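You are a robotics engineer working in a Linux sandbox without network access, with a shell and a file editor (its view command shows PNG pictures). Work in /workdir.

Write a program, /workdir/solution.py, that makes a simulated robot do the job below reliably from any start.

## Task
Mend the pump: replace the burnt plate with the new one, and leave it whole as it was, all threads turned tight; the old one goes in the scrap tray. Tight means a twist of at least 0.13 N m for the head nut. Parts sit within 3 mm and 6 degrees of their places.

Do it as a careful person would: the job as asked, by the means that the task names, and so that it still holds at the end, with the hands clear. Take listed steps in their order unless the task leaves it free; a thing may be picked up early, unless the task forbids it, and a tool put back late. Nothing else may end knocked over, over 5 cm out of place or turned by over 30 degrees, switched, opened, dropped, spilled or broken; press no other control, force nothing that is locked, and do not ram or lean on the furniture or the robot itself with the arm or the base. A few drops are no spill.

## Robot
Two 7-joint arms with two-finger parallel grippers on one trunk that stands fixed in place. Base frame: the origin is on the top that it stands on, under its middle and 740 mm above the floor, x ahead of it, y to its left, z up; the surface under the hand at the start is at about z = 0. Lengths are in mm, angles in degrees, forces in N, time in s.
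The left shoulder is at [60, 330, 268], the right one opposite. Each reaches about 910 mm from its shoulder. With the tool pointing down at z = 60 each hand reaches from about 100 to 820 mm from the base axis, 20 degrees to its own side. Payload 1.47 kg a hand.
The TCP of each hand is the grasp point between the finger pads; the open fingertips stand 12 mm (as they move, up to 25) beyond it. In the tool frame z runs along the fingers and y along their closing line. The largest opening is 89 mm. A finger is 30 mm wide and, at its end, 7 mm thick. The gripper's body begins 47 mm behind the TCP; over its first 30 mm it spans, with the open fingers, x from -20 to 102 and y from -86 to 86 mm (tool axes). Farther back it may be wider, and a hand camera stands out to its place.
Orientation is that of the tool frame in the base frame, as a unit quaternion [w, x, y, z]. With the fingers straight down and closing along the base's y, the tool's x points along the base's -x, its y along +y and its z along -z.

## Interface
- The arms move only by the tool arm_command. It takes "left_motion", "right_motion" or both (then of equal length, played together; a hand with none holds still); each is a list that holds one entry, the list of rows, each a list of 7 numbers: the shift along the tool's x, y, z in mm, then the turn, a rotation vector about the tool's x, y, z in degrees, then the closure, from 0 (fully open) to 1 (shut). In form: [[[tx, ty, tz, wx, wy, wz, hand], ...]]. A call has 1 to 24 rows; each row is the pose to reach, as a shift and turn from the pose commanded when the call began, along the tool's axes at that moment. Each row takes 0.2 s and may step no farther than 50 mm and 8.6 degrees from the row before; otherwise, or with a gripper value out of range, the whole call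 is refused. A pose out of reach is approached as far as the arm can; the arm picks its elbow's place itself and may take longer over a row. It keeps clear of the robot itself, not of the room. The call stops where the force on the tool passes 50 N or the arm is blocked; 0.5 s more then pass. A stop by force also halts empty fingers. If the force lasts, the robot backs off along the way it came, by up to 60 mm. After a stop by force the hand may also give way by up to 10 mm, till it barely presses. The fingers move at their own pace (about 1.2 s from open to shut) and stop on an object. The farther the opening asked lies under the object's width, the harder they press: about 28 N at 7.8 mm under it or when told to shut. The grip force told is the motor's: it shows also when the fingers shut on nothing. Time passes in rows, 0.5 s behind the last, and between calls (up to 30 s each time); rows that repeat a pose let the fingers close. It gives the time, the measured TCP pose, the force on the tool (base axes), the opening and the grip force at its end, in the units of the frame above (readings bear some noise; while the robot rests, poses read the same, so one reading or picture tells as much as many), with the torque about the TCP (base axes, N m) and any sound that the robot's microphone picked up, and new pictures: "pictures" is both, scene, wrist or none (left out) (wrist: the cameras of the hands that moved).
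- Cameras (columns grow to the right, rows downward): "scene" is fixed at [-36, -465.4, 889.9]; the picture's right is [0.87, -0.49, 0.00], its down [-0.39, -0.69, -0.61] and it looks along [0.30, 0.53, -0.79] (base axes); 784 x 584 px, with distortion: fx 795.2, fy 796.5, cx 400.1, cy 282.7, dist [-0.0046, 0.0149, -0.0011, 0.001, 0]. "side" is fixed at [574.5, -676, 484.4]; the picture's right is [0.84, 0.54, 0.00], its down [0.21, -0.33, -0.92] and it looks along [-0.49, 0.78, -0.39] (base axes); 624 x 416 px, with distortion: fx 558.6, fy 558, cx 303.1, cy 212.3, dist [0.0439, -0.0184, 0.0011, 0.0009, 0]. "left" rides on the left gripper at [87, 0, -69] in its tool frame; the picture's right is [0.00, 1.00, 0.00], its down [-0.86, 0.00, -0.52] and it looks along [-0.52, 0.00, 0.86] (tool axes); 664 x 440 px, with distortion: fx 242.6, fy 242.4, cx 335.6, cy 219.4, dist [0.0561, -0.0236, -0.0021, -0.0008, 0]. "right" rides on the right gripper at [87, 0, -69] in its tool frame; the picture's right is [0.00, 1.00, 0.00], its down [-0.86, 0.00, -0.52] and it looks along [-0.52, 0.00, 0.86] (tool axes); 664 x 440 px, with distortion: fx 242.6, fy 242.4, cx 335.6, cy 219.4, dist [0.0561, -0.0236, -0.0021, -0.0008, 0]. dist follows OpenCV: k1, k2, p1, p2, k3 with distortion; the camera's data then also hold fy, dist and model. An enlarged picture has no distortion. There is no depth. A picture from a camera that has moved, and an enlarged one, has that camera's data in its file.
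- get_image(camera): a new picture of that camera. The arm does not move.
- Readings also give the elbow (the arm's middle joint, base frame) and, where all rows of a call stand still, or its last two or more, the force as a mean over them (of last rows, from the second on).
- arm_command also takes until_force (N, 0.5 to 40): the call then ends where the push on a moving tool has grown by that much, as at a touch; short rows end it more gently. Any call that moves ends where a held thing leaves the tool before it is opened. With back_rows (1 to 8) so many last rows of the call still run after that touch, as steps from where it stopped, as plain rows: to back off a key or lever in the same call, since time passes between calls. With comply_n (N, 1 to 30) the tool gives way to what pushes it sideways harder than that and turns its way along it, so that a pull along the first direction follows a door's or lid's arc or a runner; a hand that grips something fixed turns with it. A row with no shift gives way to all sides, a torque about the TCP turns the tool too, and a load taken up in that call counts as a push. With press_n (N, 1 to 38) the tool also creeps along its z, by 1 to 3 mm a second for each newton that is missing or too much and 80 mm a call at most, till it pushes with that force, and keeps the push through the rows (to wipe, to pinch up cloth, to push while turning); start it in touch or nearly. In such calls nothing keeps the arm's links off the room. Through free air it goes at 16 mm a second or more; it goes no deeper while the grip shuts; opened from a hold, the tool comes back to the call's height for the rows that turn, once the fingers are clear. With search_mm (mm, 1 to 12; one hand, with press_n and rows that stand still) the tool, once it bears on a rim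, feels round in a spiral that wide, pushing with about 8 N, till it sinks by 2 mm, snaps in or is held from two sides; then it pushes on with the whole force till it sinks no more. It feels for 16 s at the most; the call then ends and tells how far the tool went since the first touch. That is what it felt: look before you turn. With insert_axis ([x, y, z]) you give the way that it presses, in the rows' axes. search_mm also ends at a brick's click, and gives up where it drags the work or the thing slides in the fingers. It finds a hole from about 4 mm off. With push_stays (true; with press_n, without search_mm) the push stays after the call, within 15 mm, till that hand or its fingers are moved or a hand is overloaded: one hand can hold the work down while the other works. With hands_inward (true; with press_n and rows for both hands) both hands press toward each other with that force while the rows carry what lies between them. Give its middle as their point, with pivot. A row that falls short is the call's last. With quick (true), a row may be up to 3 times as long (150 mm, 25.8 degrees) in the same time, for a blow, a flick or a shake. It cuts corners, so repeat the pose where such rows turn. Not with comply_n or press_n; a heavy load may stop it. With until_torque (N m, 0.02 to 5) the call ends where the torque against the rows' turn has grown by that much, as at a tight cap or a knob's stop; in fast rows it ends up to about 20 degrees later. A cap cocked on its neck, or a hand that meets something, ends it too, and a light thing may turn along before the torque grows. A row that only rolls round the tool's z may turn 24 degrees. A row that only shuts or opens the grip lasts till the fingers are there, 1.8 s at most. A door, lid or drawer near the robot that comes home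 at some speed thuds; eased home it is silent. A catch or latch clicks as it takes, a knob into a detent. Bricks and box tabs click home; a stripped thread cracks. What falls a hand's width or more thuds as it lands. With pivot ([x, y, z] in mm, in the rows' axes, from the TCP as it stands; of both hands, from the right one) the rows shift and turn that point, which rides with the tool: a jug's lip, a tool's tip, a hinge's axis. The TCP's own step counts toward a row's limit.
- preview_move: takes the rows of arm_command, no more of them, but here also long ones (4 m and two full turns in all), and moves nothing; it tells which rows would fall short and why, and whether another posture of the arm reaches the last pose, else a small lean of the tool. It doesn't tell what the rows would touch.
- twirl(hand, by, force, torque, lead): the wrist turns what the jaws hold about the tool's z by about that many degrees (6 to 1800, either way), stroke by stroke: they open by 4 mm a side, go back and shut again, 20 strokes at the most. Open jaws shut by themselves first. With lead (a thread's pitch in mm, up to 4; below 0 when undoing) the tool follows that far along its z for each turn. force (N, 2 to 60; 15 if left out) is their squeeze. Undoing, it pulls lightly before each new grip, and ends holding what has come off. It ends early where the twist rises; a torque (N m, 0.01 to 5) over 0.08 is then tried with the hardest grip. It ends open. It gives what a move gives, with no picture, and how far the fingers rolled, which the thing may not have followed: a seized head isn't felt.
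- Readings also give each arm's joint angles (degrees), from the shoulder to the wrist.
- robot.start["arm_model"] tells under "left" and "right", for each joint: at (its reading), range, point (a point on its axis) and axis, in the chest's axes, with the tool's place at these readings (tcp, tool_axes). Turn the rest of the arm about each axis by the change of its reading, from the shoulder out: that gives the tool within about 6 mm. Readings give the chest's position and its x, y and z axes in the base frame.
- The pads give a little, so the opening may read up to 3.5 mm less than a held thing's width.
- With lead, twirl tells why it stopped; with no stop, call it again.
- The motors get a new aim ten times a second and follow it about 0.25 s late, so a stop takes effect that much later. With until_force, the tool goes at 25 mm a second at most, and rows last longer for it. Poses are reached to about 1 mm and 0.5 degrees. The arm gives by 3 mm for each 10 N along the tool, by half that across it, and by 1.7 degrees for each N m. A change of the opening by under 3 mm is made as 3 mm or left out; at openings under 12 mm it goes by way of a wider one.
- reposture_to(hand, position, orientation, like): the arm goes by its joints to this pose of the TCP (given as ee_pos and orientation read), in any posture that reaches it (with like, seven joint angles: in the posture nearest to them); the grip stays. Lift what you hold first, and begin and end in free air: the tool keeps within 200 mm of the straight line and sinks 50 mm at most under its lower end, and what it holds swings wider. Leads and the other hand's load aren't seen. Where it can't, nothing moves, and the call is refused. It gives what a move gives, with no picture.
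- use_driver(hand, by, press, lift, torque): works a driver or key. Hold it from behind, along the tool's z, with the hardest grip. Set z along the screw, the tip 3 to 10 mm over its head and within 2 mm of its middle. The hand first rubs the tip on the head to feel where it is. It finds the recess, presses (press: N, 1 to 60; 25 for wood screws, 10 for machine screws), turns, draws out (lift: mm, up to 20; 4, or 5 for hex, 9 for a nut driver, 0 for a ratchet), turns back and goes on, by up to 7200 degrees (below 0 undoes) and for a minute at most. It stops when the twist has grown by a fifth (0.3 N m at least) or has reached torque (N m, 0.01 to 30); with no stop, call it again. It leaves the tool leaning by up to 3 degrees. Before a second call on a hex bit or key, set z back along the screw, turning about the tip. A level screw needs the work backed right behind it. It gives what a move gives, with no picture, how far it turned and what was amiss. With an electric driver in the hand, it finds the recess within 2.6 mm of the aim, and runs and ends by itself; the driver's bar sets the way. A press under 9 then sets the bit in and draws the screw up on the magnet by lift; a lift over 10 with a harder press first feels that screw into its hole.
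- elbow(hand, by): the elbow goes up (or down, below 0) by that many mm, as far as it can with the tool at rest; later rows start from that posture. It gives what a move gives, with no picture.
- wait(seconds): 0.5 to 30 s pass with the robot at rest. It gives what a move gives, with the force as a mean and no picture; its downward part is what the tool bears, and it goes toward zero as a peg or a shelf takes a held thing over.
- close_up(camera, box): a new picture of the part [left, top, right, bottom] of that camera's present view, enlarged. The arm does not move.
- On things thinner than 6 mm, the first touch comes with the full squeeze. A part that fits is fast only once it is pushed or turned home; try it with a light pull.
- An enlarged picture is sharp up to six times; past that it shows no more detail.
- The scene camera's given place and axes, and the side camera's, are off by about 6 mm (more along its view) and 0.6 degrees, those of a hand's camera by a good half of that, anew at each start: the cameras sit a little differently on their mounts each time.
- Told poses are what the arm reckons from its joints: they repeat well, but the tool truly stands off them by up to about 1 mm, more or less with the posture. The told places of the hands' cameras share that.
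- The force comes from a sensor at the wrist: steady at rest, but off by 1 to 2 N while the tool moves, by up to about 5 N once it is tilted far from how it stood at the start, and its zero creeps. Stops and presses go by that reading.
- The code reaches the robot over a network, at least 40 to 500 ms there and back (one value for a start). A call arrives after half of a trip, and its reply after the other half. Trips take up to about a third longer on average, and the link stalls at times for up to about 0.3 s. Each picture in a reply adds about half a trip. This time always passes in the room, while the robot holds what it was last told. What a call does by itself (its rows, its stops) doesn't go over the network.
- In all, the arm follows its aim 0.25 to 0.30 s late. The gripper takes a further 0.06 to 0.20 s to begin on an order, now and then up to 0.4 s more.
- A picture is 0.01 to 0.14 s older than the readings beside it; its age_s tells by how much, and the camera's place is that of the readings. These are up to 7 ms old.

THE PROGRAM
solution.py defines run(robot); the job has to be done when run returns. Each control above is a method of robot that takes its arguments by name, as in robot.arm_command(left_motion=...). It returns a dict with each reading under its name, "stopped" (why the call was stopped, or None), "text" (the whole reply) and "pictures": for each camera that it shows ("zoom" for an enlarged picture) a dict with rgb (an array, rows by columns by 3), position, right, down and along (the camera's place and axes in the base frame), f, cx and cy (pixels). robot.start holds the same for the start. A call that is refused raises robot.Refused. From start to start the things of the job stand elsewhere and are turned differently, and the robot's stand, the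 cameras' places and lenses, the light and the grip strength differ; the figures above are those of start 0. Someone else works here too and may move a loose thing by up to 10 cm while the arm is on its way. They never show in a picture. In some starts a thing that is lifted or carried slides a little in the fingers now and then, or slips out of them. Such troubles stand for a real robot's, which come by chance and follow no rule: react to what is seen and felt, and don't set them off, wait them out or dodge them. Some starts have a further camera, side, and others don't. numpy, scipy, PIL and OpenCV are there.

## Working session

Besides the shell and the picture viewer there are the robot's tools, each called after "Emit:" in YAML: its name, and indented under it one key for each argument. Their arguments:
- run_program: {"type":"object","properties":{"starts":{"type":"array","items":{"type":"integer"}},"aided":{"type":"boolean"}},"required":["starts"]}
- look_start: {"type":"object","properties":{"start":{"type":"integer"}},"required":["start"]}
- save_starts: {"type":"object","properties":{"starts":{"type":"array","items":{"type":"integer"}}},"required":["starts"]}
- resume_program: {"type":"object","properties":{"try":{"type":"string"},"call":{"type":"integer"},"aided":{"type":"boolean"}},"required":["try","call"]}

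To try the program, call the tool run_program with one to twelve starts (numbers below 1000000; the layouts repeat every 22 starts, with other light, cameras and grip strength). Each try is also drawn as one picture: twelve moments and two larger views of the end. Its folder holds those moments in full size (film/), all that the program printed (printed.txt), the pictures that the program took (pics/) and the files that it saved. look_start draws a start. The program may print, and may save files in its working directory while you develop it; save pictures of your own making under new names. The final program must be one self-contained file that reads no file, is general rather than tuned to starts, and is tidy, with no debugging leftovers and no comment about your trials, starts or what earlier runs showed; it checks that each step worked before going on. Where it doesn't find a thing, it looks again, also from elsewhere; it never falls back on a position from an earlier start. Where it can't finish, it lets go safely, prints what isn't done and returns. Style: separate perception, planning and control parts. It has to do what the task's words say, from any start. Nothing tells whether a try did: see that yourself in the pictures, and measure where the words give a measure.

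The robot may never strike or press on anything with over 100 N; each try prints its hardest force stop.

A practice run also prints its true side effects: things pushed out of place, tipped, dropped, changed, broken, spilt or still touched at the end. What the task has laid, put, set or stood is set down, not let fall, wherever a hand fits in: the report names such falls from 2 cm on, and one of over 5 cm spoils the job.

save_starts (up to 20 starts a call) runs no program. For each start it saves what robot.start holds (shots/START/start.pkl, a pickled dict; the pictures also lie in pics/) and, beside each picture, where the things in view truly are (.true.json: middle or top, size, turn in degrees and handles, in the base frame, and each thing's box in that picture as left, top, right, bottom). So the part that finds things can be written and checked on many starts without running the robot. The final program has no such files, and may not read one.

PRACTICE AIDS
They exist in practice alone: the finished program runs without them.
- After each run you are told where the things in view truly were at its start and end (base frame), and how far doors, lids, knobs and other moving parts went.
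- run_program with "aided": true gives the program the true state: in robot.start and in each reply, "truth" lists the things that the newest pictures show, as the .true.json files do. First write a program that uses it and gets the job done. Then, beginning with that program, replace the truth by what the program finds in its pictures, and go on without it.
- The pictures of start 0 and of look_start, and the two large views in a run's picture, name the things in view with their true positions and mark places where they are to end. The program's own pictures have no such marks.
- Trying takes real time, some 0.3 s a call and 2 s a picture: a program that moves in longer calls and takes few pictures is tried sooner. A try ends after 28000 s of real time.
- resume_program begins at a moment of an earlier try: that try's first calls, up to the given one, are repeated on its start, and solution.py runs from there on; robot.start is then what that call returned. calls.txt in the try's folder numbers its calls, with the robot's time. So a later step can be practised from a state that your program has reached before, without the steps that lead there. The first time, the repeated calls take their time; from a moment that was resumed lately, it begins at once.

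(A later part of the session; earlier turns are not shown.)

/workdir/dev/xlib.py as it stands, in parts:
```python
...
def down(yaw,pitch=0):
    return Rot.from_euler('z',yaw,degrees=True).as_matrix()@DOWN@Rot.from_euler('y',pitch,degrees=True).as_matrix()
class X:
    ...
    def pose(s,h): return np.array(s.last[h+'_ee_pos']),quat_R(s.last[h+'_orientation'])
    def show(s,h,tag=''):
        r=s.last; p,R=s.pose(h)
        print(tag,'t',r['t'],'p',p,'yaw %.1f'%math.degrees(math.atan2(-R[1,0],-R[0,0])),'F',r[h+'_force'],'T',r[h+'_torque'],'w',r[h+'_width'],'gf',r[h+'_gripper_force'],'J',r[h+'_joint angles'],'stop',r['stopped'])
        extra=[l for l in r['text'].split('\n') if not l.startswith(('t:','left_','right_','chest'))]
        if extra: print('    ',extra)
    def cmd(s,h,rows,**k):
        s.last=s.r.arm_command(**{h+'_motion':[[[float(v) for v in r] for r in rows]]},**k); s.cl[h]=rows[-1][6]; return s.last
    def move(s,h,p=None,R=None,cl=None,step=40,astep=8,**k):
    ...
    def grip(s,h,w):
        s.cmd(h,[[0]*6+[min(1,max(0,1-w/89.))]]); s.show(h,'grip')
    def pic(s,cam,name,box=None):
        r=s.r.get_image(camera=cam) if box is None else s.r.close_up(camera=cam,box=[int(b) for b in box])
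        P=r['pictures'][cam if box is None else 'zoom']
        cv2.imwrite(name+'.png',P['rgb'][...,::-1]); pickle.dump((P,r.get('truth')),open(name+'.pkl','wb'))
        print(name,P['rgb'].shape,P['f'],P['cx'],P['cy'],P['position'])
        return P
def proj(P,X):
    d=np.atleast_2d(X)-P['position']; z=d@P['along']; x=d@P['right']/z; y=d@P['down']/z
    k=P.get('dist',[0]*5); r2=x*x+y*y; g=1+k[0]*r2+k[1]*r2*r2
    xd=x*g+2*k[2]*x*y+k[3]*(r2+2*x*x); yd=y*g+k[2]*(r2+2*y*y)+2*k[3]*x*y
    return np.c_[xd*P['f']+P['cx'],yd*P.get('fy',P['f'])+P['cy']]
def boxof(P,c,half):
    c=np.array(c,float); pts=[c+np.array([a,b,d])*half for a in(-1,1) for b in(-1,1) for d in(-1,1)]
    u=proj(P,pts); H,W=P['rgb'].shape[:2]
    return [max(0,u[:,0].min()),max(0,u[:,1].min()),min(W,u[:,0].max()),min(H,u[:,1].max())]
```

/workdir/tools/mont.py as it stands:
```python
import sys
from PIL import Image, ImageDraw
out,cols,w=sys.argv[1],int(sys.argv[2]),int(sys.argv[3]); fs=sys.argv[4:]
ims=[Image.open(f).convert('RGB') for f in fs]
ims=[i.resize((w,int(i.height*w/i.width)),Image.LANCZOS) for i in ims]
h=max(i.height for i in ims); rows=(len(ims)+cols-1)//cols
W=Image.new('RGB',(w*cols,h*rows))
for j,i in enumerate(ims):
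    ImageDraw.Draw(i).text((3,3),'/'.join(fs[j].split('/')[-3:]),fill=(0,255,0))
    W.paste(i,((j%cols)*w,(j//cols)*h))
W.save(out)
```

Emit:
run_program:
  starts: [0]
  aided: true

```text
start 0: the program ran to its end; ended at 196 s after 59 calls; force stops 0; side effects: none; picture: runs/004_start0/film.png
truly, at the start (base frame, mm): new plate middle [184.0, -221.0, 5.0], turned -135.0 degrees; finned cylinder head middle [200.0, -70.0, 106.0], turned -90.0 degrees; red air shroud middle [200.0, -70.0, 133.0], turned -90.0 degrees; head nut middle [167.0, -23.0, 133.0], turned -90.0 degrees; head nut middle [233.0, -23.0, 133.0], turned -90.0 degrees; head nut middle [167.0, -117.0, 133.0], turned -90.0 degrees; head nut middle [233.0, -117.0, 133.0], turned -90.0 degrees; burnt plate middle [200.0, -70.0, 85.0], turned -90.0 degrees; scrap top [213.0, 283.0, 4.0], turned -104.0 degrees; pump leaflet middle [468.0, 98.0, 133.0], turned -78.0 degrees
truly, at the end (base frame, mm): new plate middle [184.0, -221.0, 5.0], turned -135.0 degrees; finned cylinder head middle [200.0, -70.0, 106.0], turned -90.0 degrees; red air shroud middle [200.0, -70.0, 133.0], turned -90.0 degrees; head nut middle [167.0, -23.0, 133.0], turned -90.0 degrees; head nut middle [233.0, -23.0, 133.0], turned -90.0 degrees; head nut middle [167.0, -117.0, 133.0], turned -90.0 degrees; head nut middle [233.0, -117.0, 139.0], turned -89.0 degrees; burnt plate middle [200.0, -70.0, 85.0], turned -90.0 degrees; scrap top [213.0, 283.0, 4.0], turned -104.0 degrees; pump leaflet middle [468.0, 98.0, 133.0], turned -78.0 degrees; red-handled valve middle [266.0, 439.0, 38.0], turned -90.0 degrees; push-in gauge middle [217.0, 439.0, 32.0], turned -90.0 degrees; push-in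 coupler middle [272.0, 493.0, 40.0], turned -90.0 degrees; scrap tray middle [213.0, 283.0, 11.0], turned -104.0 degrees; white flow valve middle [211.0, 493.0, 35.0], turned -90.0 degrees; push-in coupler middle [272.0, 547.0, 40.0], turned -90.0 degrees
"right joints allow a turn about the tool's z of: [360.0, -120.0]"]
move t 57.0 p [ 233.  -117.3  154.5] yaw -0.1 F [0.0, -0.1, 0.0] T [0.0, 0.01, 0.01] w 30.0 gf 0.1 J [78.2, -39.1, -27.4, 160.2, -20.3, 57.2, -112.4] stop None
     ["right joints allow a turn about the tool's z of: [360.0, -100.0]"]
a (440, 664, 3) 242.6 335.6 219.4 [ 145.  -117.1  223.9]
a_z (441, 664, 3) 733.6 334.9 43.5 [ 144.9 -117.1  223.9]
a_side (414, 624, 3) 2720.4 229.9 -13.2 [ 574.5 -676.   484.4]
grip t 59.9 p [ 232.9 -117.1  154.7] yaw -0.0 F [1.3, 3.2, 0.0] T [-0.01, 0.05, 0.03] w 16.8 gf 20.3 J [78.1, -39.2, -27.3, 160.3, -20.3, 57.1, -112.4] stop None
     ["right joints allow a turn about the tool's z of: [360.0, -100.0]"]
b_z (441, 664, 3) 733.6 334.9 43.5 [ 144.6 -117.   223.9]
b_side (414, 624, 3) 2720.4 229.9 -13.2 [ 574.5 -676.   484.4]
twirl t 93.2 p [ 232.7 -117.1  156.2] yaw 0.2 F [0.2, -0.3, -0.3] T [0.03, 0.03, 0.01] w 27.3 gf 0.0 J [80.4, -39.9, -29.0, 159.9, -22.0, 58.1, -110.9] stop None
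     ['fingers rolled: -360.0', 'strokes: 3']
[([167.0, -23.0, 133.0], -90.0, 0), ([233.0, -23.0, 133.0], -90.0, 0), ([167.0, -117.0, 133.0], -90.0, 0), ([233.0, -117.0, 134.0], -90.0, 0)]
c_side0 (414, 624, 3) 2720.4 229.9 -13.2 [ 574.5 -676.   484.4]
twirl t 127.4 p [ 233.2 -117.   157.4] yaw 0.5 F [0.1, -0.3, -0.2] T [0.03, 0.01, 0.02] w 26.4 gf 0.0 J [80.9, -40.5, -29.5, 159.9, -22.8, 58.3, -110.5] stop None
     ['fingers rolled: -360.0', 'strokes: 3']
[([167.0, -23.0, 133.0], -90.0, 0), ([233.0, -23.0, 133.0], -90.0, 0), ([167.0, -117.0, 133.0], -90.0, 0), ([233.0, -117.0, 136.0], -90.0, 0)]
c_side1 (414, 624, 3) 2720.4 229.9 -13.2 [ 574.5 -676.   484.4]
twirl t 161.3 p [ 233.5 -117.1  158.4] yaw 0.8 F [0.1, -0.2, -0.2] T [0.02, 0.02, 0.02] w 26.4 gf 0.1 J [80.7, -40.8, -29.3, 160.0, -22.8, 58.3, -110.9] stop None
     ['fingers rolled: -360.0', 'strokes: 3']
[([167.0, -23.0, 133.0], -90.0, 0), ([233.0, -23.0, 133.0], -90.0, 0), ([167.0, -117.0, 133.0], -90.0, 0), ([233.0, -117.0, 137.0], -89.0, 0)]
c_side2 (414, 624, 3) 2720.4 229.9 -13.2 [ 574.5 -676.   484.4]
twirl t 195.4 p [ 232.6 -117.2  159.9] yaw 1.0 F [0.1, -0.3, -0.4] T [0.04, 0.01, 0.03] w 26.4 gf 0.0 J [81.3, -41.2, -29.8, 159.8, -22.9, 58.8, -110.9] stop None
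     ['fingers rolled: -360.0', 'strokes: 3']
[([167.0, -23.0, 133.0], -90.0, 0), ([233.0, -23.0, 133.0], -90.0, 0), ([167.0, -117.0, 133.0], -90.0, 0), ([233.0, -117.0, 139.0], -89.0, 0)]
c_side3 (414, 624, 3) 2720.4 229.9 -13.2 [ 574.5 -676.   484.4]
```

```bash
cd /workdir; R=$(ls -d runs/*|tail -1); grep -v "joints allow.*\"\]$" $R/printed.txt | grep -v '^move\|^grip'| cut -c1-600;  grep -A1 '^twirl' $R/printed.txt | cut -c1-700; python3 tools/mont.py view/b.png 3 600 $R/[abc]*.png
```

```text
   touch 89 t 10.6 p [ 330.4 -259.8   12.4] yaw -0.0 F [0.3, -0.2, 0.7] T [0.03, -0.01, 0.01] w 88.8 gf 0.2 J [88.2, -20.2, -86.1, 164.0, -50.8, 26.3, -130.1] stop None
   touch 70 t 17.5 p [ 330.9 -259.7   18.9] yaw -0.0 F [0.3, -0.2, 0.7] T [0.0, -0.02, 0.03] w 69.9 gf 0.5 J [84.2, -21.6, -81.8, 164.1, -50.0, 28.3, -130.6] stop None
   touch 55 t 23.7 p [ 330.1 -260.    22.1] yaw -0.0 F [0.0, 0.1, 0.3] T [-0.01, 0.0, 0.02] w 54.9 gf 0.1 J [81.9, -22.5, -79.5, 164.3, -49.9, 29.4, -130.8] stop None
   touch 40 t 29.9 p [ 330.2 -260.    24.3] yaw -0.0 F [0.0, 0.0, 0.4] T [-0.01, -0.03, 0.02] w 39.9 gf 0.1 J [80.8, -23.0, -78.2, 164.3, -49.6, 30.0, -131.0] stop None
   touch 25 t 36.1 p [ 330.2 -260.5   25.3] yaw -0.0 F [-0.1, -0.3, 0.1] T [0.03, -0.01, 0.01] w 24.9 gf 0.2 J [80.1, -23.1, -77.6, 164.3, -49.4, 30.3, -131.2] stop None
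   touch 16 t 42.2 p [ 330.4 -260.2   25.3] yaw -0.0 F [0.0, 0.0, 0.3] T [0.0, -0.02, 0.01] w 15.9 gf 0.1 J [79.9, -23.0, -77.3, 164.4, -49.1, 30.1, -131.4] stop None
   touch 5 t 48.3 p [ 329.7 -260.2   24.9] yaw -0.0 F [-0.1, 0.1, 0.2] T [-0.02, -0.02, 0.02] w 3.9 gf 0.0 J [79.8, -22.7, -77.1, 164.5, -48.9, 29.8, -131.5] stop None
a (440, 664, 3) 242.6 335.6 219.4 [ 145.  -117.1  223.9]
a_z (441, 664, 3) 733.6 334.9 43.5 [ 144.9 -117.1  223.9]
a_side (414, 624, 3) 2720.4 229.9 -13.2 [ 574.5 -676.   484.4]
b_z (441, 664, 3) 733.6 334.9 43.5 [ 144.6 -117.   223.9]
b_side (414, 624, 3) 2720.4 229.9 -13.2 [ 574.5 -676.   484.4]
twirl t 93.2 p [ 232.7 -117.1  156.2] yaw 0.2 F [0.2, -0.3, -0.3] T [0.03, 0.03, 0.01] w 27.3 gf 0.0 J [80.4, -39.9, -29.0, 159.9, -22.0, 58.1, -110.9] stop None
     ['fingers rolled: -360.0', 'strokes: 3']
[([167.0, -23.0, 133.0], -90.0, 0), ([233.0, -23.0, 133.0], -90.0, 0), ([167.0, -117.0, 133.0], -90.0, 0), ([233.0, -117.0, 134.0], -90.0, 0)]
c_side0 (414, 624, 3) 2720.4 229.9 -13.2 [ 574.5 -676.   484.4]
twirl t 127.4 p [ 233.2 -117.   157.4] yaw 0.5 F [0.1, -0.3, -0.2] T [0.03, 0.01, 0.02] w 26.4 gf 0.0 J [80.9, -40.5, -29.5, 159.9, -22.8, 58.3, -110.5] stop None
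     ['fingers rolled: -360.0', 'strokes: 3']
[([167.0, -23.0, 133.0], -90.0, 0), ([233.0, -23.0, 133.0], -90.0, 0), ([167.0, -117.0, 133.0], -90.0, 0), ([233.0, -117.0, 136.0], -90.0, 0)]
c_side1 (414, 624, 3) 2720.4 229.9 -13.2 [ 574.5 -676.   484.4]
twirl t 161.3 p [ 233.5 -117.1  158.4] yaw 0.8 F [0.1, -0.2, -0.2] T [0.02, 0.02, 0.02] w 26.4 gf 0.1 J [80.7, -40.8, -29.3, 160.0, -22.8, 58.3, -110.9] stop None
     ['fingers rolled: -360.0', 'strokes: 3']
[([167.0, -23.0, 133.0], -90.0, 0), ([233.0, -23.0, 133.0], -90.0, 0), ([167.0, -117.0, 133.0], -90.0, 0), ([233.0, -117.0, 137.0], -89.0, 0)]
c_side2 (414, 624, 3) 2720.4 229.9 -13.2 [ 574.5 -676.   484.4]
twirl t 195.4 p [ 232.6 -117.2  159.9] yaw 1.0 F [0.1, -0.3, -0.4] T [0.04, 0.01, 0.03] w 26.4 gf 0.0 J [81.3, -41.2, -29.8, 159.8, -22.9, 58.8, -110.9] stop None
     ['fingers rolled: -360.0', 'strokes: 3']
[([167.0, -23.0, 133.0], -90.0, 0), ([233.0, -23.0, 133.0], -90.0, 0), ([167.0, -117.0, 133.0], -90.0, 0), ([233.0, -117.0, 139.0], -89.0, 0)]
c_side3 (414, 624, 3) 2720.4 229.9 -13.2 [ 574.5 -676.   484.4]
twirl t 93.2 p [ 232.7 -117.1  156.2] yaw 0.2 F [0.2, -0.3, -0.3] T [0.03, 0.03, 0.01] w 27.3 gf 0.0 J [80.4, -39.9, -29.0, 159.9, -22.0, 58.1, -110.9] stop None
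     ['fingers rolled: -360.0', 'strokes: 3']
--
twirl t 127.4 p [ 233.2 -117.   157.4] yaw 0.5 F [0.1, -0.3, -0.2] T [0.03, 0.01, 0.02] w 26.4 gf 0.0 J [80.9, -40.5, -29.5, 159.9, -22.8, 58.3, -110.5] stop None
     ['fingers rolled: -360.0', 'strokes: 3']
--
twirl t 161.3 p [ 233.5 -117.1  158.4] yaw 0.8 F [0.1, -0.2, -0.2] T [0.02, 0.02, 0.02] w 26.4 gf 0.1 J [80.7, -40.8, -29.3, 160.0, -22.8, 58.3, -110.9] stop None
     ['fingers rolled: -360.0', 'strokes: 3']
--
twirl t 195.4 p [ 232.6 -117.2  159.9] yaw 1.0 F [0.1, -0.3, -0.4] T [0.04, 0.01, 0.03] w 26.4 gf 0.0 J [81.3, -41.2, -29.8, 159.8, -22.9, 58.8, -110.9] stop None
     ['fingers rolled: -360.0', 'strokes: 3']
```

View /workdir/view/b.png

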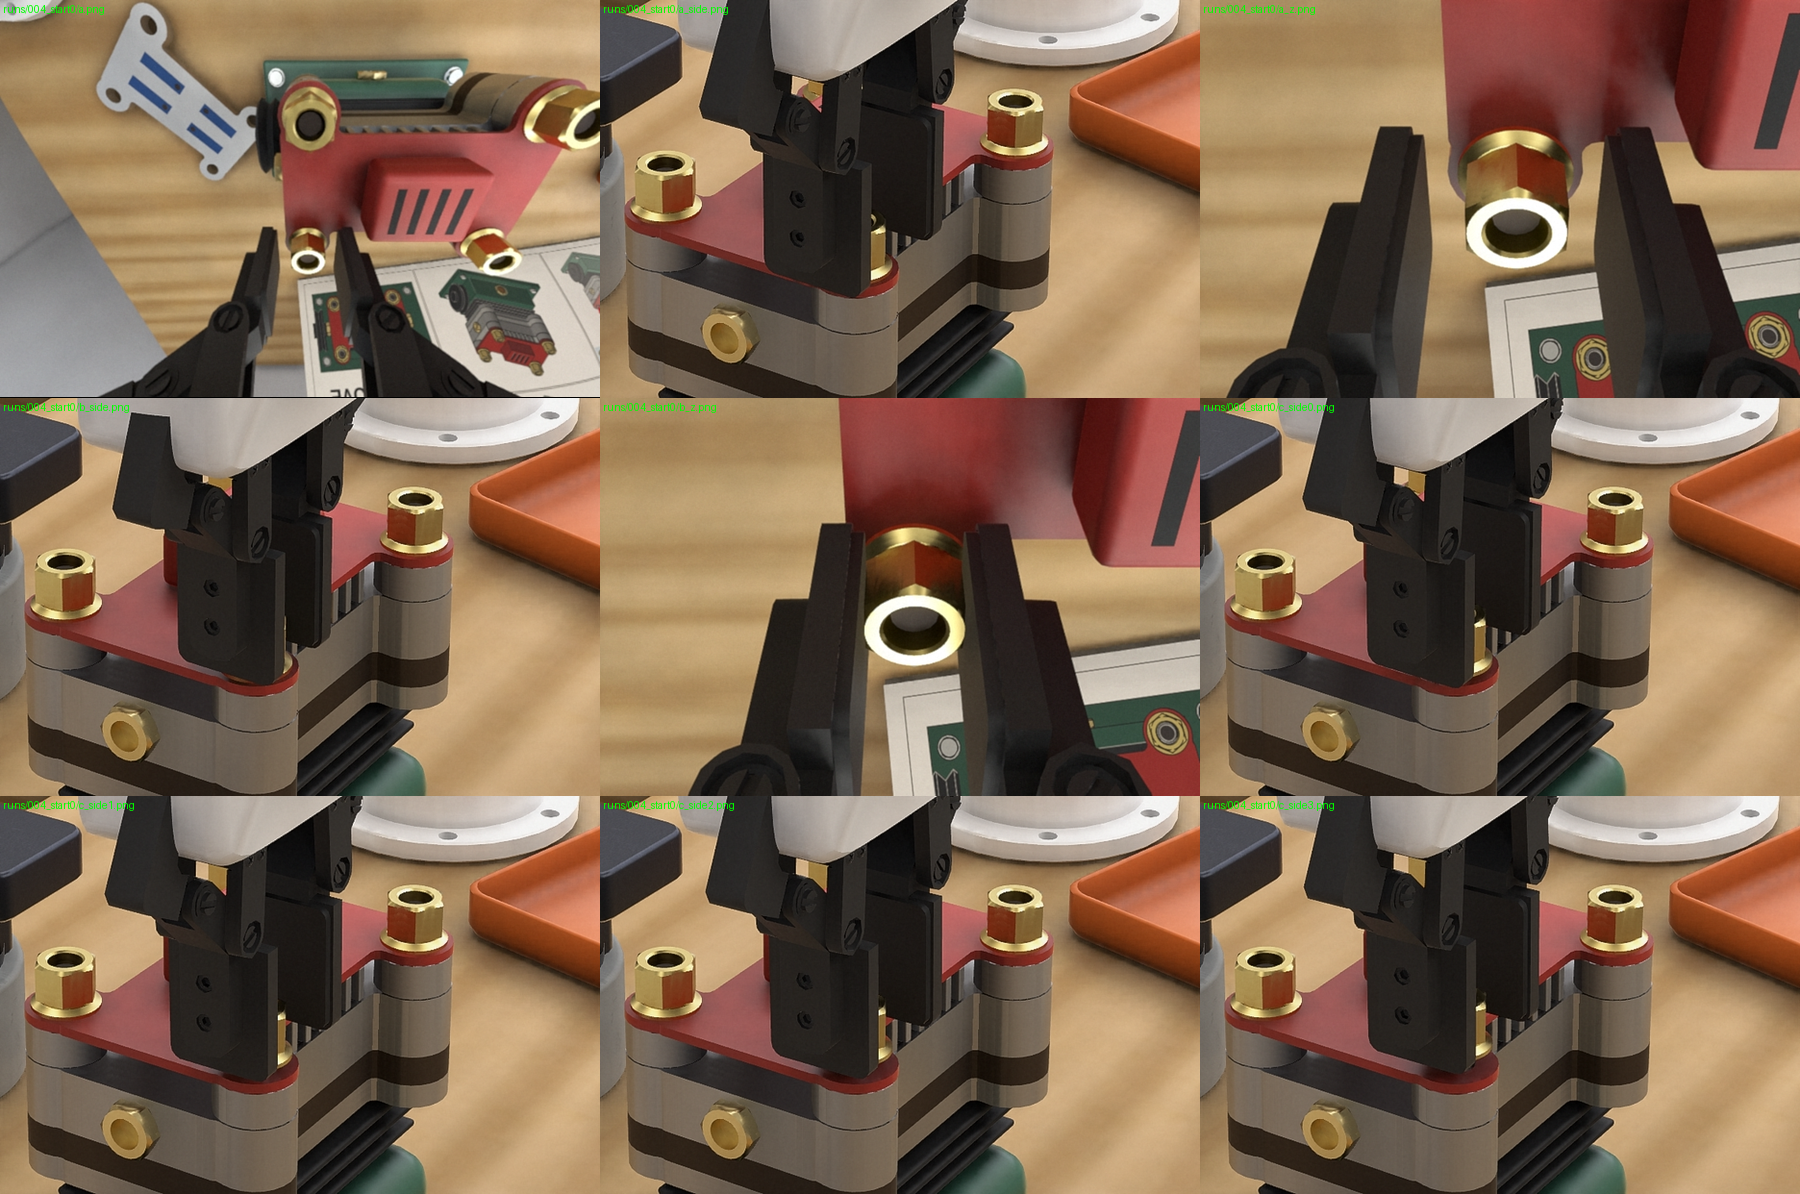

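```bash
cd /workdir; tail -3 runs/004_start0/calls.txt; cat > dev/e3.py <<'E'
def nuts(x):
    return [(t['centre'],t['yaw'],t['tilt']) for t in x.r.get_image(camera='scene')['truth'] if t['name']=='head nut']
def run(robot):
    x=X(robot); h='right'; x.cl[h]=1-26.4/89
    t0=time.time()
    x.last=robot.twirl(hand=h,by=-1800,force=25,torque=0.6,lead=-1.5); x.show(h,'twirl')
    print(time.time()-t0)
    print(nuts(x))
    x.pic('side','a_side',[260,215,380,300])
    x.cl[h]=1-10/89
    p,R=x.pose(h)
    x.move(h,p+[0,0,15],step=3,until_force=8)
    x.pic('side','b_side',[260,215,380,300])
    P=x.pic(h,'b'); x.pic(h,'b_z',boxof(P,[233,-117,145],np.array([25,25,20])))
    print(nuts(x))
    x.move(h,p+[0,0,-8],step=1,until_force=4)
    x.pic('side','c_side',[260,215,380,300])
    print(nuts(x))
    x.last=robot.twirl(hand=h,by=360,force=25,torque=0.3,lead=1.5); x.show(h,'twirl')
    print(nuts(x))
    x.pic('side','d_side',[260,215,380,300])
    for i in range(3):
        x.last=robot.twirl(hand=h,by=1800,force=25,torque=0.3,lead=1.5); x.show(h,'twirl')
        print(nuts(x))
        x.pic('side','e_side%d'%i,[260,215,380,300])
E
cat dev/xlib.py dev/e3.py > solution.py
```

```text
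57 195.4 s twirl
58 195.7 s get_image
59 196.0 s close_up
```

Emit:
resume_program:
  try: "004_start0"
  call: 59
  aided: true

```text
start 0: the program ran to its end; ended at 453 s after 23 calls; force stops 0; side effects: none; picture: runs/005_start0/film.png
truly, at the start (base frame, mm): new plate middle [184.0, -221.0, 5.0], turned -135.0 degrees; finned cylinder head middle [200.0, -70.0, 106.0], turned -90.0 degrees; red air shroud middle [200.0, -70.0, 133.0], turned -90.0 degrees; head nut middle [167.0, -23.0, 133.0], turned -90.0 degrees; head nut middle [233.0, -23.0, 133.0], turned -90.0 degrees; head nut middle [167.0, -117.0, 133.0], turned -90.0 degrees; head nut middle [233.0, -117.0, 133.0], turned -90.0 degrees; burnt plate middle [200.0, -70.0, 85.0], turned -90.0 degrees; scrap top [213.0, 283.0, 4.0], turned -104.0 degrees; pump leaflet middle [468.0, 98.0, 133.0], turned -78.0 degrees
truly, at the end (base frame, mm): new plate middle [184.0, -221.0, 5.0], turned -135.0 degrees; finned cylinder head middle [200.0, -70.0, 106.0], turned -90.0 degrees; red air shroud middle [200.0, -70.0, 133.0], turned -90.0 degrees; head nut middle [167.0, -23.0, 133.0], turned -90.0 degrees; head nut middle [233.0, -23.0, 133.0], turned -90.0 degrees; head nut middle [167.0, -117.0, 133.0], turned -90.0 degrees; head nut middle [233.0, -117.0, 132.0], turned -23.0 degrees; burnt plate middle [200.0, -70.0, 85.0], turned -90.0 degrees; scrap top [213.0, 283.0, 4.0], turned -104.0 degrees; pump leaflet middle [468.0, 98.0, 133.0], turned -78.0 degrees; red-handled valve middle [266.0, 439.0, 38.0], turned -90.0 degrees; push-in gauge middle [217.0, 439.0, 32.0], turned -90.0 degrees; push-in coupler middle [272.0, 493.0, 40.0], turned -90.0 degrees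; scrap tray middle [213.0, 283.0, 11.0], turned -104.0 degrees; white flow valve middle [211.0, 493.0, 35.0], turned -90.0 degrees; push-in coupler middle [272.0, 547.0, 40.0], turned -90.0 degrees
.4, -168.8] stop stopped in row 23 (right hand): the force on the tool changed by as much as was asked; the commanded pose now lies on the row's line, as far along as the tool got
     ["right joints allow a turn about the tool's z of: [360.0, -20.0]", "stopped in row 23 (right hand): the force on the tool changed by as much as was asked; the commanded pose now lies on the row's line, as far along as the tool got"]
c_side (414, 624, 3) 2720.4 229.9 -13.2 [ 574.5 -676.   484.4]
[([167.0, -23.0, 133.0], -90.0, 0), ([233.0, -23.0, 133.0], -90.0, 0), ([167.0, -117.0, 133.0], -90.0, 0), ([233.0, -117.0, 142.0], -9.0, 0)]
twirl t 285.0 p [ 232.9 -117.1  161.2] yaw -98.9 F [0.3, -0.4, -0.3] T [0.05, 0.04, 0.03] w 26.4 gf 0.0 J [61.4, -37.2, -10.5, 160.6, -7.7, 55.4, -23.8] stop None
     ['fingers rolled: 360.0', 'strokes: 3']
[([167.0, -23.0, 133.0], -90.0, 0), ([233.0, -23.0, 133.0], -90.0, 0), ([167.0, -117.0, 133.0], -90.0, 0), ([233.0, -117.0, 140.0], -9.0, 0)]
d_side (414, 624, 3) 2720.4 229.9 -13.2 [ 574.5 -676.   484.4]
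twirl t 350.6 p [ 232.2 -117.3  155.6] yaw 20.4 F [0.3, -0.6, -0.4] T [0.09, 0.06, 0.02] w 26.4 gf 0.2 J [-2.3, -54.5, 50.5, 157.9, 41.9, 69.5, 175.4] stop None
     ['fingers rolled: 1140.0', 'strokes: 7']
[([167.0, -23.0, 133.0], -90.0, 0), ([233.0, -23.0, 133.0], -90.0, 0), ([167.0, -117.0, 133.0], -90.0, 0), ([233.0, -117.0, 135.0], -70.0, 0)]
e_side0 (414, 624, 3) 2720.4 229.9 -13.2 [ 574.5 -676.   484.4]
twirl t 417.3 p [ 232.5 -117.1  152.5] yaw -176.2 F [0.2, -0.4, -0.2] T [0.07, 0.03, 0.03] w 26.7 gf 0.0 J [30.0, -37.9, 21.8, 161.1, 15.4, 55.1, 35.0] stop the twist at the wrist rose to the torque asked for
     ['fingers rolled: 668.0', 'strokes: 7', 'stopped: the twist at the wrist rose to the torque asked for']
[([167.0, -23.0, 133.0], -90.0, 0), ([233.0, -23.0, 133.0], -90.0, 0), ([167.0, -117.0, 133.0], -90.0, 0), ([233.0, -117.0, 132.0], -22.0, 0)]
e_side1 (414, 624, 3) 2720.4 229.9 -13.2 [ 574.5 -676.   484.4]
twirl t 452.4 p [ 233.  -117.1  152. ] yaw 169.6 F [0.4, -0.5, -0.2] T [0.09, 0.07, 0.03] w 27.3 gf 0.1 J [26.7, -38.2, 25.1, 160.7, 17.6, 55.7, 47.3] stop the twist at the wrist rose to the torque asked for
     ['fingers rolled: 185.0', 'strokes: 5', 'stopped: the twist at the wrist rose to the torque asked for']
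[([167.0, -23.0, 133.0], -90.0, 0), ([233.0, -23.0, 133.0], -90.0, 0), ([167.0, -117.0, 133.0], -90.0, 0), ([233.0, -117.0, 132.0], -23.0, 0)]
e_side2 (414, 624, 3) 2720.4 229.9 -13.2 [ 574.5 -676.   484.4]
```

```bash
cd /workdir; R=$(ls -d runs/*|tail -1); grep -v "joints allow.*\"\]$" $R/printed.txt | cut -c1-600; python3 tools/mont.py view/b.png 3 500 $R/[a-e]*.png
```

```text
twirl t 255.8 p [ 232.9 -117.6  167.6] yaw 81.1 F [0.5, -0.6, -0.6] T [0.08, 0.07, 0.02] w 16.8 gf 28.0 J [107.6, -58.7, -50.9, 156.4, -43.9, 74.3, -172.1] stop it has come off its thread and is still held
     ['fingers rolled: -800.0', 'strokes: 5', 'stopped: it has come off its thread and is still held']
57.50937247276306
[([167.0, -23.0, 133.0], -90.0, 0), ([233.0, -23.0, 133.0], -90.0, 0), ([167.0, -117.0, 133.0], -90.0, 0), ([233.0, -117.0, 147.0], -9.0, 1)]
a_side (414, 624, 3) 2720.4 229.9 -13.2 [ 574.5 -676.   484.4]
move t 258.3 p [ 232.6 -117.5  183. ] yaw 81.1 F [0.4, -0.4, -0.8] T [0.05, 0.05, 0.02] w 16.8 gf 27.5 J [112.1, -63.6, -51.1, 154.1, -45.4, 80.6, -169.0] stop None
b_side (414, 624, 3) 2720.4 229.9 -13.2 [ 574.5 -676.   484.4]
b (440, 664, 3) 242.6 335.6 219.4 [ 218.5 -204.8  251.9]
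b_z (441, 664, 3) 864.9 353.3 97.7 [ 218.5 -204.8  251.8]
[([167.0, -23.0, 133.0], -90.0, 0), ([233.0, -23.0, 133.0], -90.0, 0), ([167.0, -117.0, 133.0], -90.0, 0), ([233.0, -117.0, 162.0], -9.0, 1)]
move t 264.8 p [ 232.6 -117.8  162.6] yaw 81.1 F [0.3, -0.6, -0.2] T [0.06, 0.06, 0.05] w 16.8 gf 28.0 J [111.5, -62.8, -54.1, 156.4, -47.9, 77.4, -168.8] stop stopped in row 23 (right hand): the force on the tool changed by as much as was asked; the commanded pose now lies on the row's line, as far along as the tool got
c_side (414, 624, 3) 2720.4 229.9 -13.2 [ 574.5 -676.   484.4]
[([167.0, -23.0, 133.0], -90.0, 0), ([233.0, -23.0, 133.0], -90.0, 0), ([167.0, -117.0, 133.0], -90.0, 0), ([233.0, -117.0, 142.0], -9.0, 0)]
twirl t 285.0 p [ 232.9 -117.1  161.2] yaw -98.9 F [0.3, -0.4, -0.3] T [0.05, 0.04, 0.03] w 26.4 gf 0.0 J [61.4, -37.2, -10.5, 160.6, -7.7, 55.4, -23.8] stop None
     ['fingers rolled: 360.0', 'strokes: 3']
[([167.0, -23.0, 133.0], -90.0, 0), ([233.0, -23.0, 133.0], -90.0, 0), ([167.0, -117.0, 133.0], -90.0, 0), ([233.0, -117.0, 140.0], -9.0, 0)]
d_side (414, 624, 3) 2720.4 229.9 -13.2 [ 574.5 -676.   484.4]
twirl t 350.6 p [ 232.2 -117.3  155.6] yaw 20.4 F [0.3, -0.6, -0.4] T [0.09, 0.06, 0.02] w 26.4 gf 0.2 J [-2.3, -54.5, 50.5, 157.9, 41.9, 69.5, 175.4] stop None
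     ['fingers rolled: 1140.0', 'strokes: 7']
[([167.0, -23.0, 133.0], -90.0, 0), ([233.0, -23.0, 133.0], -90.0, 0), ([167.0, -117.0, 133.0], -90.0, 0), ([233.0, -117.0, 135.0], -70.0, 0)]
e_side0 (414, 624, 3) 2720.4 229.9 -13.2 [ 574.5 -676.   484.4]
twirl t 417.3 p [ 232.5 -117.1  152.5] yaw -176.2 F [0.2, -0.4, -0.2] T [0.07, 0.03, 0.03] w 26.7 gf 0.0 J [30.0, -37.9, 21.8, 161.1, 15.4, 55.1, 35.0] stop the twist at the wrist rose to the torque asked for
     ['fingers rolled: 668.0', 'strokes: 7', 'stopped: the twist at the wrist rose to the torque asked for']
[([167.0, -23.0, 133.0], -90.0, 0), ([233.0, -23.0, 133.0], -90.0, 0), ([167.0, -117.0, 133.0], -90.0, 0), ([233.0, -117.0, 132.0], -22.0, 0)]
e_side1 (414, 624, 3) 2720.4 229.9 -13.2 [ 574.5 -676.   484.4]
twirl t 452.4 p [ 233.  -117.1  152. ] yaw 169.6 F [0.4, -0.5, -0.2] T [0.09, 0.07, 0.03] w 27.3 gf 0.1 J [26.7, -38.2, 25.1, 160.7, 17.6, 55.7, 47.3] stop the twist at the wrist rose to the torque asked for
     ['fingers rolled: 185.0', 'strokes: 5', 'stopped: the twist at the wrist rose to the torque asked for']
[([167.0, -23.0, 133.0], -90.0, 0), ([233.0, -23.0, 133.0], -90.0, 0), ([167.0, -117.0, 133.0], -90.0, 0), ([233.0, -117.0, 132.0], -23.0, 0)]
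e_side2 (414, 624, 3) 2720.4 229.9 -13.2 [ 574.5 -676.   484.4]
```

View /workdir/view/b.png

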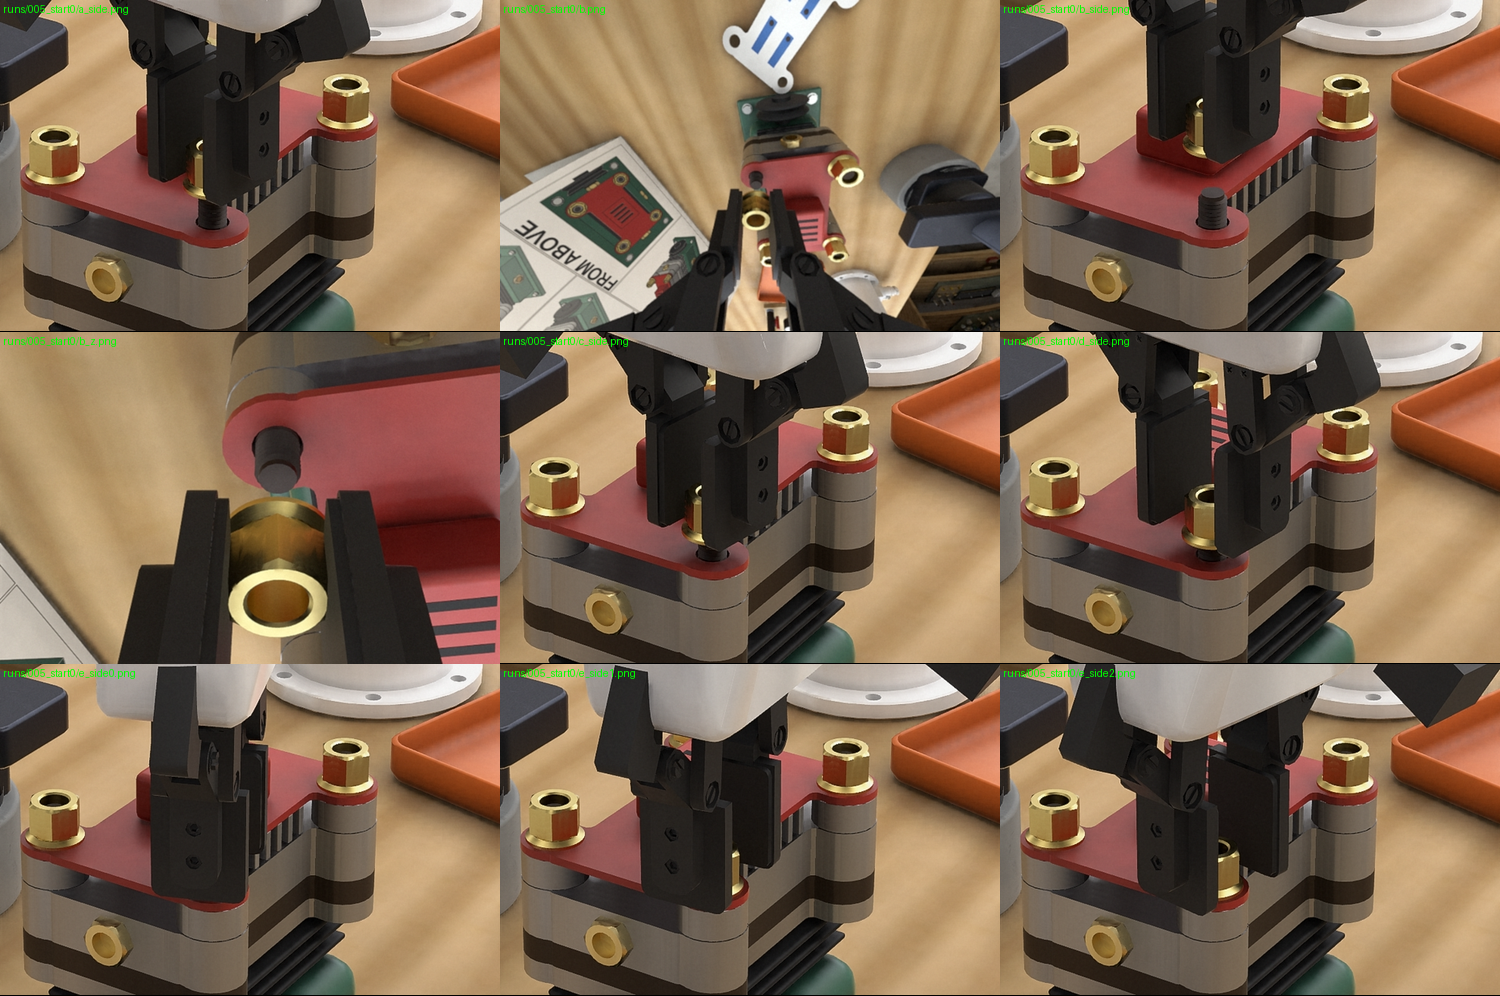

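```bash
cd /workdir; cat > dev/e4.py <<'E'
def run(robot):
    x=X(robot); h='right'
    x.move('left',[300,380,400])
    P=robot.start['pictures']['side']
    c=P['position']+P['along']*560+P['down']*(-40)
    print(c)
    tcp=c+P['down']*100
    k=0
    for name,(ax,ay) in dict(a=(-P['right'],None),b=(P['along'],None)).items():
        z=P['down']; y=np.cross(z,ax); R=np.c_[ax,y,z]
        x.move(h,tcp,R)
        for w in (89,60,20):
            x.grip(h,w); Q=x.pic('side',name+str(w),[120,20,490,330]); pickle.dump((Q,x.pose(h)),open(name+str(w)+'.pk','wb'))
    tgt=np.array([300,-220,250.])
    for yaw in (90,150,180):
        x.move(h,tgt,down(yaw))
        for i in range(4):
            x.move(h,tgt,down(yaw))
        tgt=tgt+[-20,20,-10]
    t0=x.last['t']
    x.cmd(h,[[0,0,0,0,0,24*i,x.cl[h]] for i in range(1,6)]); x.show(h,'roll')
    x.cmd(h,[[0,0,0,0,0,-24*i,x.cl[h]] for i in range(1,11)]); x.show(h,'roll')
    try:
        x.cmd(h,[[0,0,0,0,0,60*i,x.cl[h]] for i in range(1,5)],quick=True); x.show(h,'quickroll')
    except robot.Refused as e: print(e)
    r=robot.preview_move(right_motion=[[[0,0,0,0,0,0,0.5],[100,100,50,0,0,30,0.5],[400,0,50,0,0,90,0.5],[-900,0,0,0,0,0,0.5]]])
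    print({k:v for k,v in r.items() if k!='pictures'})
E
cat dev/xlib.py dev/e4.py > solution.py
```

```text
(no output)
```

Emit:
run_program:
  starts: [0]

```text
start 0: the program ran to its end; ended at 44 s after 34 calls; force stops 0; side effects: pressed on bench with the arm or base; picture: runs/006_start0/film.png
truly, at the start (base frame, mm): new plate middle [184.0, -221.0, 5.0], turned -135.0 degrees; finned cylinder head middle [200.0, -70.0, 106.0], turned -90.0 degrees; red air shroud middle [200.0, -70.0, 133.0], turned -90.0 degrees; head nut middle [167.0, -23.0, 133.0], turned -90.0 degrees; head nut middle [233.0, -23.0, 133.0], turned -90.0 degrees; head nut middle [167.0, -117.0, 133.0], turned -90.0 degrees; head nut middle [233.0, -117.0, 133.0], turned -90.0 degrees; burnt plate middle [200.0, -70.0, 85.0], turned -90.0 degrees; scrap top [213.0, 283.0, 4.0], turned -104.0 degrees; pump leaflet middle [468.0, 98.0, 133.0], turned -78.0 degrees
truly, at the end (base frame, mm): new plate middle [184.0, -221.0, 5.0], turned -135.0 degrees; finned cylinder head middle [200.0, -70.0, 106.0], turned -90.0 degrees; red air shroud middle [200.0, -70.0, 133.0], turned -90.0 degrees; head nut middle [167.0, -23.0, 133.0], turned -90.0 degrees; head nut middle [233.0, -23.0, 133.0], turned -90.0 degrees; head nut middle [167.0, -117.0, 133.0], turned -90.0 degrees; head nut middle [233.0, -117.0, 133.0], turned -90.0 degrees; burnt plate middle [200.0, -70.0, 85.0], turned -90.0 degrees; scrap top [213.0, 283.0, 4.0], turned -104.0 degrees; red-handled valve middle [266.0, 439.0, 38.0], turned -90.0 degrees; push-in gauge middle [217.0, 439.0, 32.0], turned -90.0 degrees; push-in coupler middle [272.0, 493.0, 40.0], turned -90.0 degrees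; white flow valve middle [211.0, 493.0, 35.0], turned -90.0 degrees; bronze silencer middle [162.0, 439.0, 36.0], turned -90.0 degrees; push-in coupler middle [272.0, 547.0, 40.0], turned -90.0 degrees; pump leaflet middle [468.0, 98.0, 133.0], turned -78.0 degrees
turn about the tool's z of: [360.0, 0.0]", 'hardest press of base, trunk or arm so far: 104 N', 'stops so far: 5']
move t 40.7 p [ 288.9 -210.1  273. ] yaw 122.1 F [-0.2, -0.2, -0.1] T [0.02, -0.04, 0.0] w 20.1 gf 0.1 J [166.7, -115.7, -19.3, 133.2, -51.3, 156.8, -175.4] stop None
     ['right hand out of reach, approached as far as the arm can: row 1 (row 1: joint 2, 7 at its end (1 is at the shoulder); short by 7.0 mm and 7.0 degrees)', "right joints allow a turn about the tool's z of: [360.0, 0.0]", 'hardest press of base, trunk or arm so far: 104 N', 'stops so far: 5']
move t 41.6 p [ 288.9 -210.1  273. ] yaw 122.1 F [-0.2, -0.2, -0.1] T [0.03, -0.02, 0.01] w 20.1 gf 0.0 J [166.7, -115.7, -19.3, 133.2, -51.3, 156.8, -175.4] stop None
     ['right hand out of reach, approached as far as the arm can: row 1 (row 1: joint 2, 7 at its end (1 is at the shoulder); short by 7.0 mm and 7.0 degrees)', "right joints allow a turn about the tool's z of: [360.0, 0.0]", 'hardest press of base, trunk or arm so far: 104 N', 'stops so far: 5']
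roll t 42.7 p [ 288.7 -209.6  272.9] yaw 113.5 F [0.0, -0.1, -0.2] T [0.02, 0.0, 0.01] w 20.1 gf 0.0 J [162.7, -114.3, -22.1, 133.8, -52.3, 154.0, -170.2] stop stopped in row 2 (right hand): the arm was blocked; the commanded pose is now the measured one
     ["right joints allow a turn about the tool's z of: [360.0, 0.0]", 'the right upper arm leant on something, up to 28 N', 'hardest press of base, trunk or arm so far: 104 N', 'stops so far: 6', 'stopped in row 2 (right hand): the arm was blocked; the commanded pose is now the measured one']
roll t 43.7 p [ 288.6 -209.8  273. ] yaw 122.4 F [-0.1, 0.0, -0.2] T [-0.01, -0.03, 0.01] w 20.1 gf 0.0 J [166.6, -115.6, -19.5, 133.2, -51.3, 156.7, -175.6] stop None
     ["right hand out of reach, approached as far as the arm can: row 1 (row 1: the arm would meet the robot's body; short by 0.0 mm and 15.0 degrees)", "right joints allow a turn about the tool's z of: [360.0, 0.0]", 'hardest press of base, trunk or arm so far: 104 N', 'stops so far: 6']
row 1 steps farther than a row can; nothing moved
{'stopped': None, 'text': 'right hand would fall short: row 2, 3, 4 (row 2: joint 2, 7 at its end (1 is at the shoulder); short by 123.0 mm and 24.0 degrees; no clear posture reaches the last pose from here)', 'right hand would fall short': 'row 2, 3, 4 (row 2: joint 2, 7 at its end (1 is at the shoulder); short by 123.0 mm and 24.0 degrees; no clear posture reaches the last pose from here)'}
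```

```bash
cd /workdir; R=$(ls -d runs/*|tail -1); grep -v "joints allow.*\"\]$" $R/printed.txt | cut -c1-1500|tail -22; python3 - $R <<'E'
import sys,pickle,cv2,numpy as np
sys.path.insert(0,'dev'); from xlib import *
ims=[]
for n in ['a89','b89','b60','b20']:
    Q,(p,R)=pickle.load(open(sys.argv[1]+'/'+n+'.pk','rb'))
    ax=R[:,0] if n[0]=='a' else R[:,1]
    s=1.8
    u,v=np.meshgrid(np.arange(-130,130,1/s),np.arange(-260,40,1/s))
    W=p+u.reshape(-1,1)*ax+v.reshape(-1,1)*R[:,2]
    m=proj(Q,W).astype(np.float32).reshape(*u.shape,2)
    im=cv2.remap(Q['rgb'][...,::-1].copy(),m[...,0],m[...,1],cv2.INTER_LINEAR)
    for a in range(-120,121,20):
        cv2.line(im,(int((a+130)*s),0),(int((a+130)*s),999),(0,255,0) if a else (0,0,255),1); cv2.putText(im,str(a),(int((a+130)*s)-12,535),0,0.35,(0,0,255),1)
    for b in range(-260,41,20):
        cv2.line(im,(0,int((b+260)*s)),(999,int((b+260)*s)),(0,255,0) if b else (0,0,255),1); cv2.putText(im,str(b),(0,int((b+260)*s)),0,0.35,(0,0,255),1)
    ims.append(im)
cv2.imwrite('view/a.png',np.hstack(ims))
E
```

```text
move t 34.6 p [ 294.9 -215.4  283.7] yaw 109.1 F [-0.4, -0.2, -0.1] T [0.03, -0.05, 0.0] w 20.1 gf 0.1 J [151.9, -108.6, -27.1, 133.4, -53.2, 146.7, -175.6] stop stopped in row 3 (right hand): the arm was blocked; the commanded pose is now the measured one
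     ['right hand out of reach, approached as far as the arm can: row 2 (row 2: joint 2, 7 at its end (1 is at the shoulder); short by 3.0 mm and 3.0 degrees)', "right joints allow a turn about the tool's z of: [360.0, -10.0]", 'the right upper arm leant on something, up to 42 N', 'hardest press of base, trunk or arm so far: 104 N', 'stops so far: 3', 'stopped in row 3 (right hand): the arm was blocked; the commanded pose is now the measured one']
move t 35.9 p [ 291.  -211.9  274.5] yaw 118.4 F [-0.1, -0.2, -0.1] T [0.03, -0.01, 0.01] w 20.1 gf 0.0 J [162.8, -114.4, -21.4, 133.4, -52.3, 154.4, -175.4] stop stopped in row 3 (right hand): the arm was blocked; the commanded pose is now the measured one
     ['right hand out of reach, approached as far as the arm can: row 3 (row 3: joint 2, 7 at its end (1 is at the shoulder); short by 10.0 mm and 8.0 degrees)', "right joints allow a turn about the tool's z of: [360.0, 0.0]", 'the right upper arm leant on something, up to 30 N', 'hardest press of base, trunk or arm so far: 104 N', 'stops so far: 4', 'stopped in row 3 (right hand): the arm was blocked; the commanded pose is now the measured one']
move t 36.9 p [ 290.7 -211.8  274. ] yaw 119.4 F [0.0, -0.3, -0.1] T [0.04, 0.0, 0.02] w 20.1 gf 0.1 J [163.7, -114.8, -20.9, 133.3, -52.0, 155.0, -175.5] stop stopped in row 2 (right hand): the arm was blocked; the commanded pose is now the measured one
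     ['right hand out of reach, approached as far as the arm can: row 1 (row 1: joint 2, 7 at its end (1 is at the shoulder); short by 7.0 mm and 5.0 degrees)', "right joints allow a turn about the tool's z of: [360.0, 0.0]", 'the right upper arm leant on something, up to 24 N', 'hardest press of base, trunk or arm so far: 104 N', 'stops so far: 5', 'stopped in row 2 (right hand): the arm was blocked; the commanded pose is now the measured one']
move t 37.8 p [ 288.9 -210.1  272.9] yaw 122.2 F [-0.1, -0.2, -0.2] T [0.03, -0.04, 0.01] w 20.1 gf 0.1 J [166.7, -115.8, -19.3, 133.1, -51.3, 156.8, -175.4] stop None
     ["right hand out of reach, approached as far as the arm can: row 1 (row 1: the arm would meet the robot's body; short by 5.0 mm and 5.0 degrees)", "right joints allow a turn about the tool's z of: [360.0, 0.0]", 'the right upper arm leant on something, up to 4 N', 'hardest press of base, trunk or arm so far: 104 N', 'stops so far: 5']
move t 38.8 p [ 288.9 -210.1  273. ] yaw 122.1 F [-0.1, -0.1, -0.1] T [0.02, -0.04, 0.01] w 20.1 gf 0.1 J [166.7, -115.7, -19.3, 133.2, -51.3, 156.8, -175.4] stop None
     ['right hand out of reach, approached as far as the arm can: row 1 (row 1: joint 2, 7 at its end (1 is at the shoulder); short by 7.0 mm and 7.0 degrees)', "right joints allow a turn about the tool's z of: [360.0, 0.0]", 'hardest press of base, trunk or arm so far: 104 N', 'stops so far: 5']
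move t 39.7 p [ 288.9 -210.1  273. ] yaw 122.1 F [-0.2, -0.1, -0.2] T [0.03, -0.03, 0.01] w 20.1 gf 0.1 J [166.7, -115.7, -19.3, 133.2, -51.3, 156.8, -175.4] stop None
     ['right hand out of reach, approached as far as the arm can: row 1 (row 1: joint 2, 7 at its end (1 is at the shoulder); short by 7.0 mm and 7.0 degrees)', "right joints allow a turn about the tool's z of: [360.0, 0.0]", 'hardest press of base, trunk or arm so far: 104 N', 'stops so far: 5']
move t 40.7 p [ 288.9 -210.1  273. ] yaw 122.1 F [-0.2, -0.2, -0.1] T [0.02, -0.04, 0.0] w 20.1 gf 0.1 J [166.7, -115.7, -19.3, 133.2, -51.3, 156.8, -175.4] stop None
     ['right hand out of reach, approached as far as the arm can: row 1 (row 1: joint 2, 7 at its end (1 is at the shoulder); short by 7.0 mm and 7.0 degrees)', "right joints allow a turn about the tool's z of: [360.0, 0.0]", 'hardest press of base, trunk or arm so far: 104 N', 'stops so far: 5']
move t 41.6 p [ 288.9 -210.1  273. ] yaw 122.1 F [-0.2, -0.2, -0.1] T [0.03, -0.02, 0.01] w 20.1 gf 0.0 J [166.7, -115.7, -19.3, 133.2, -51.3, 156.8, -175.4] stop None
     ['right hand out of reach, approached as far as the arm can: row 1 (row 1: joint 2, 7 at its end (1 is at the shoulder); short by 7.0 mm and 7.0 degrees)', "right joints allow a turn about the tool's z of: [360.0, 0.0]", 'hardest press of base, trunk or arm so far: 104 N', 'stops so far: 5']
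roll t 42.7 p [ 288.7 -209.6  272.9] yaw 113.5 F [0.0, -0.1, -0.2] T [0.02, 0.0, 0.01] w 20.1 gf 0.0 J [162.7, -114.3, -22.1, 133.8, -52.3, 154.0, -170.2] stop stopped in row 2 (right hand): the arm was blocked; the commanded pose is now the measured one
     ["right joints allow a turn about the tool's z of: [360.0, 0.0]", 'the right upper arm leant on something, up to 28 N', 'hardest press of base, trunk or arm so far: 104 N', 'stops so far: 6', 'stopped in row 2 (right hand): the arm was blocked; the commanded pose is now the measured one']
roll t 43.7 p [ 288.6 -209.8  273. ] yaw 122.4 F [-0.1, 0.0, -0.2] T [-0.01, -0.03, 0.01] w 20.1 gf 0.0 J [166.6, -115.6, -19.5, 133.2, -51.3, 156.7, -175.6] stop None
     ["right hand out of reach, approached as far as the arm can: row 1 (row 1: the arm would meet the robot's body; short by 0.0 mm and 15.0 degrees)", "right joints allow a turn about the tool's z of: [360.0, 0.0]", 'hardest press of base, trunk or arm so far: 104 N', 'stops so far: 6']
row 1 steps farther than a row can; nothing moved
{'stopped': None, 'text': 'right hand would fall short: row 2, 3, 4 (row 2: joint 2, 7 at its end (1 is at the shoulder); short by 123.0 mm and 24.0 degrees; no clear posture reaches the last pose from here)', 'right hand would fall short': 'row 2, 3, 4 (row 2: joint 2, 7 at its end (1 is at the shoulder); short by 123.0 mm and 24.0 degrees; no clear posture reaches the last pose from here)'}
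```

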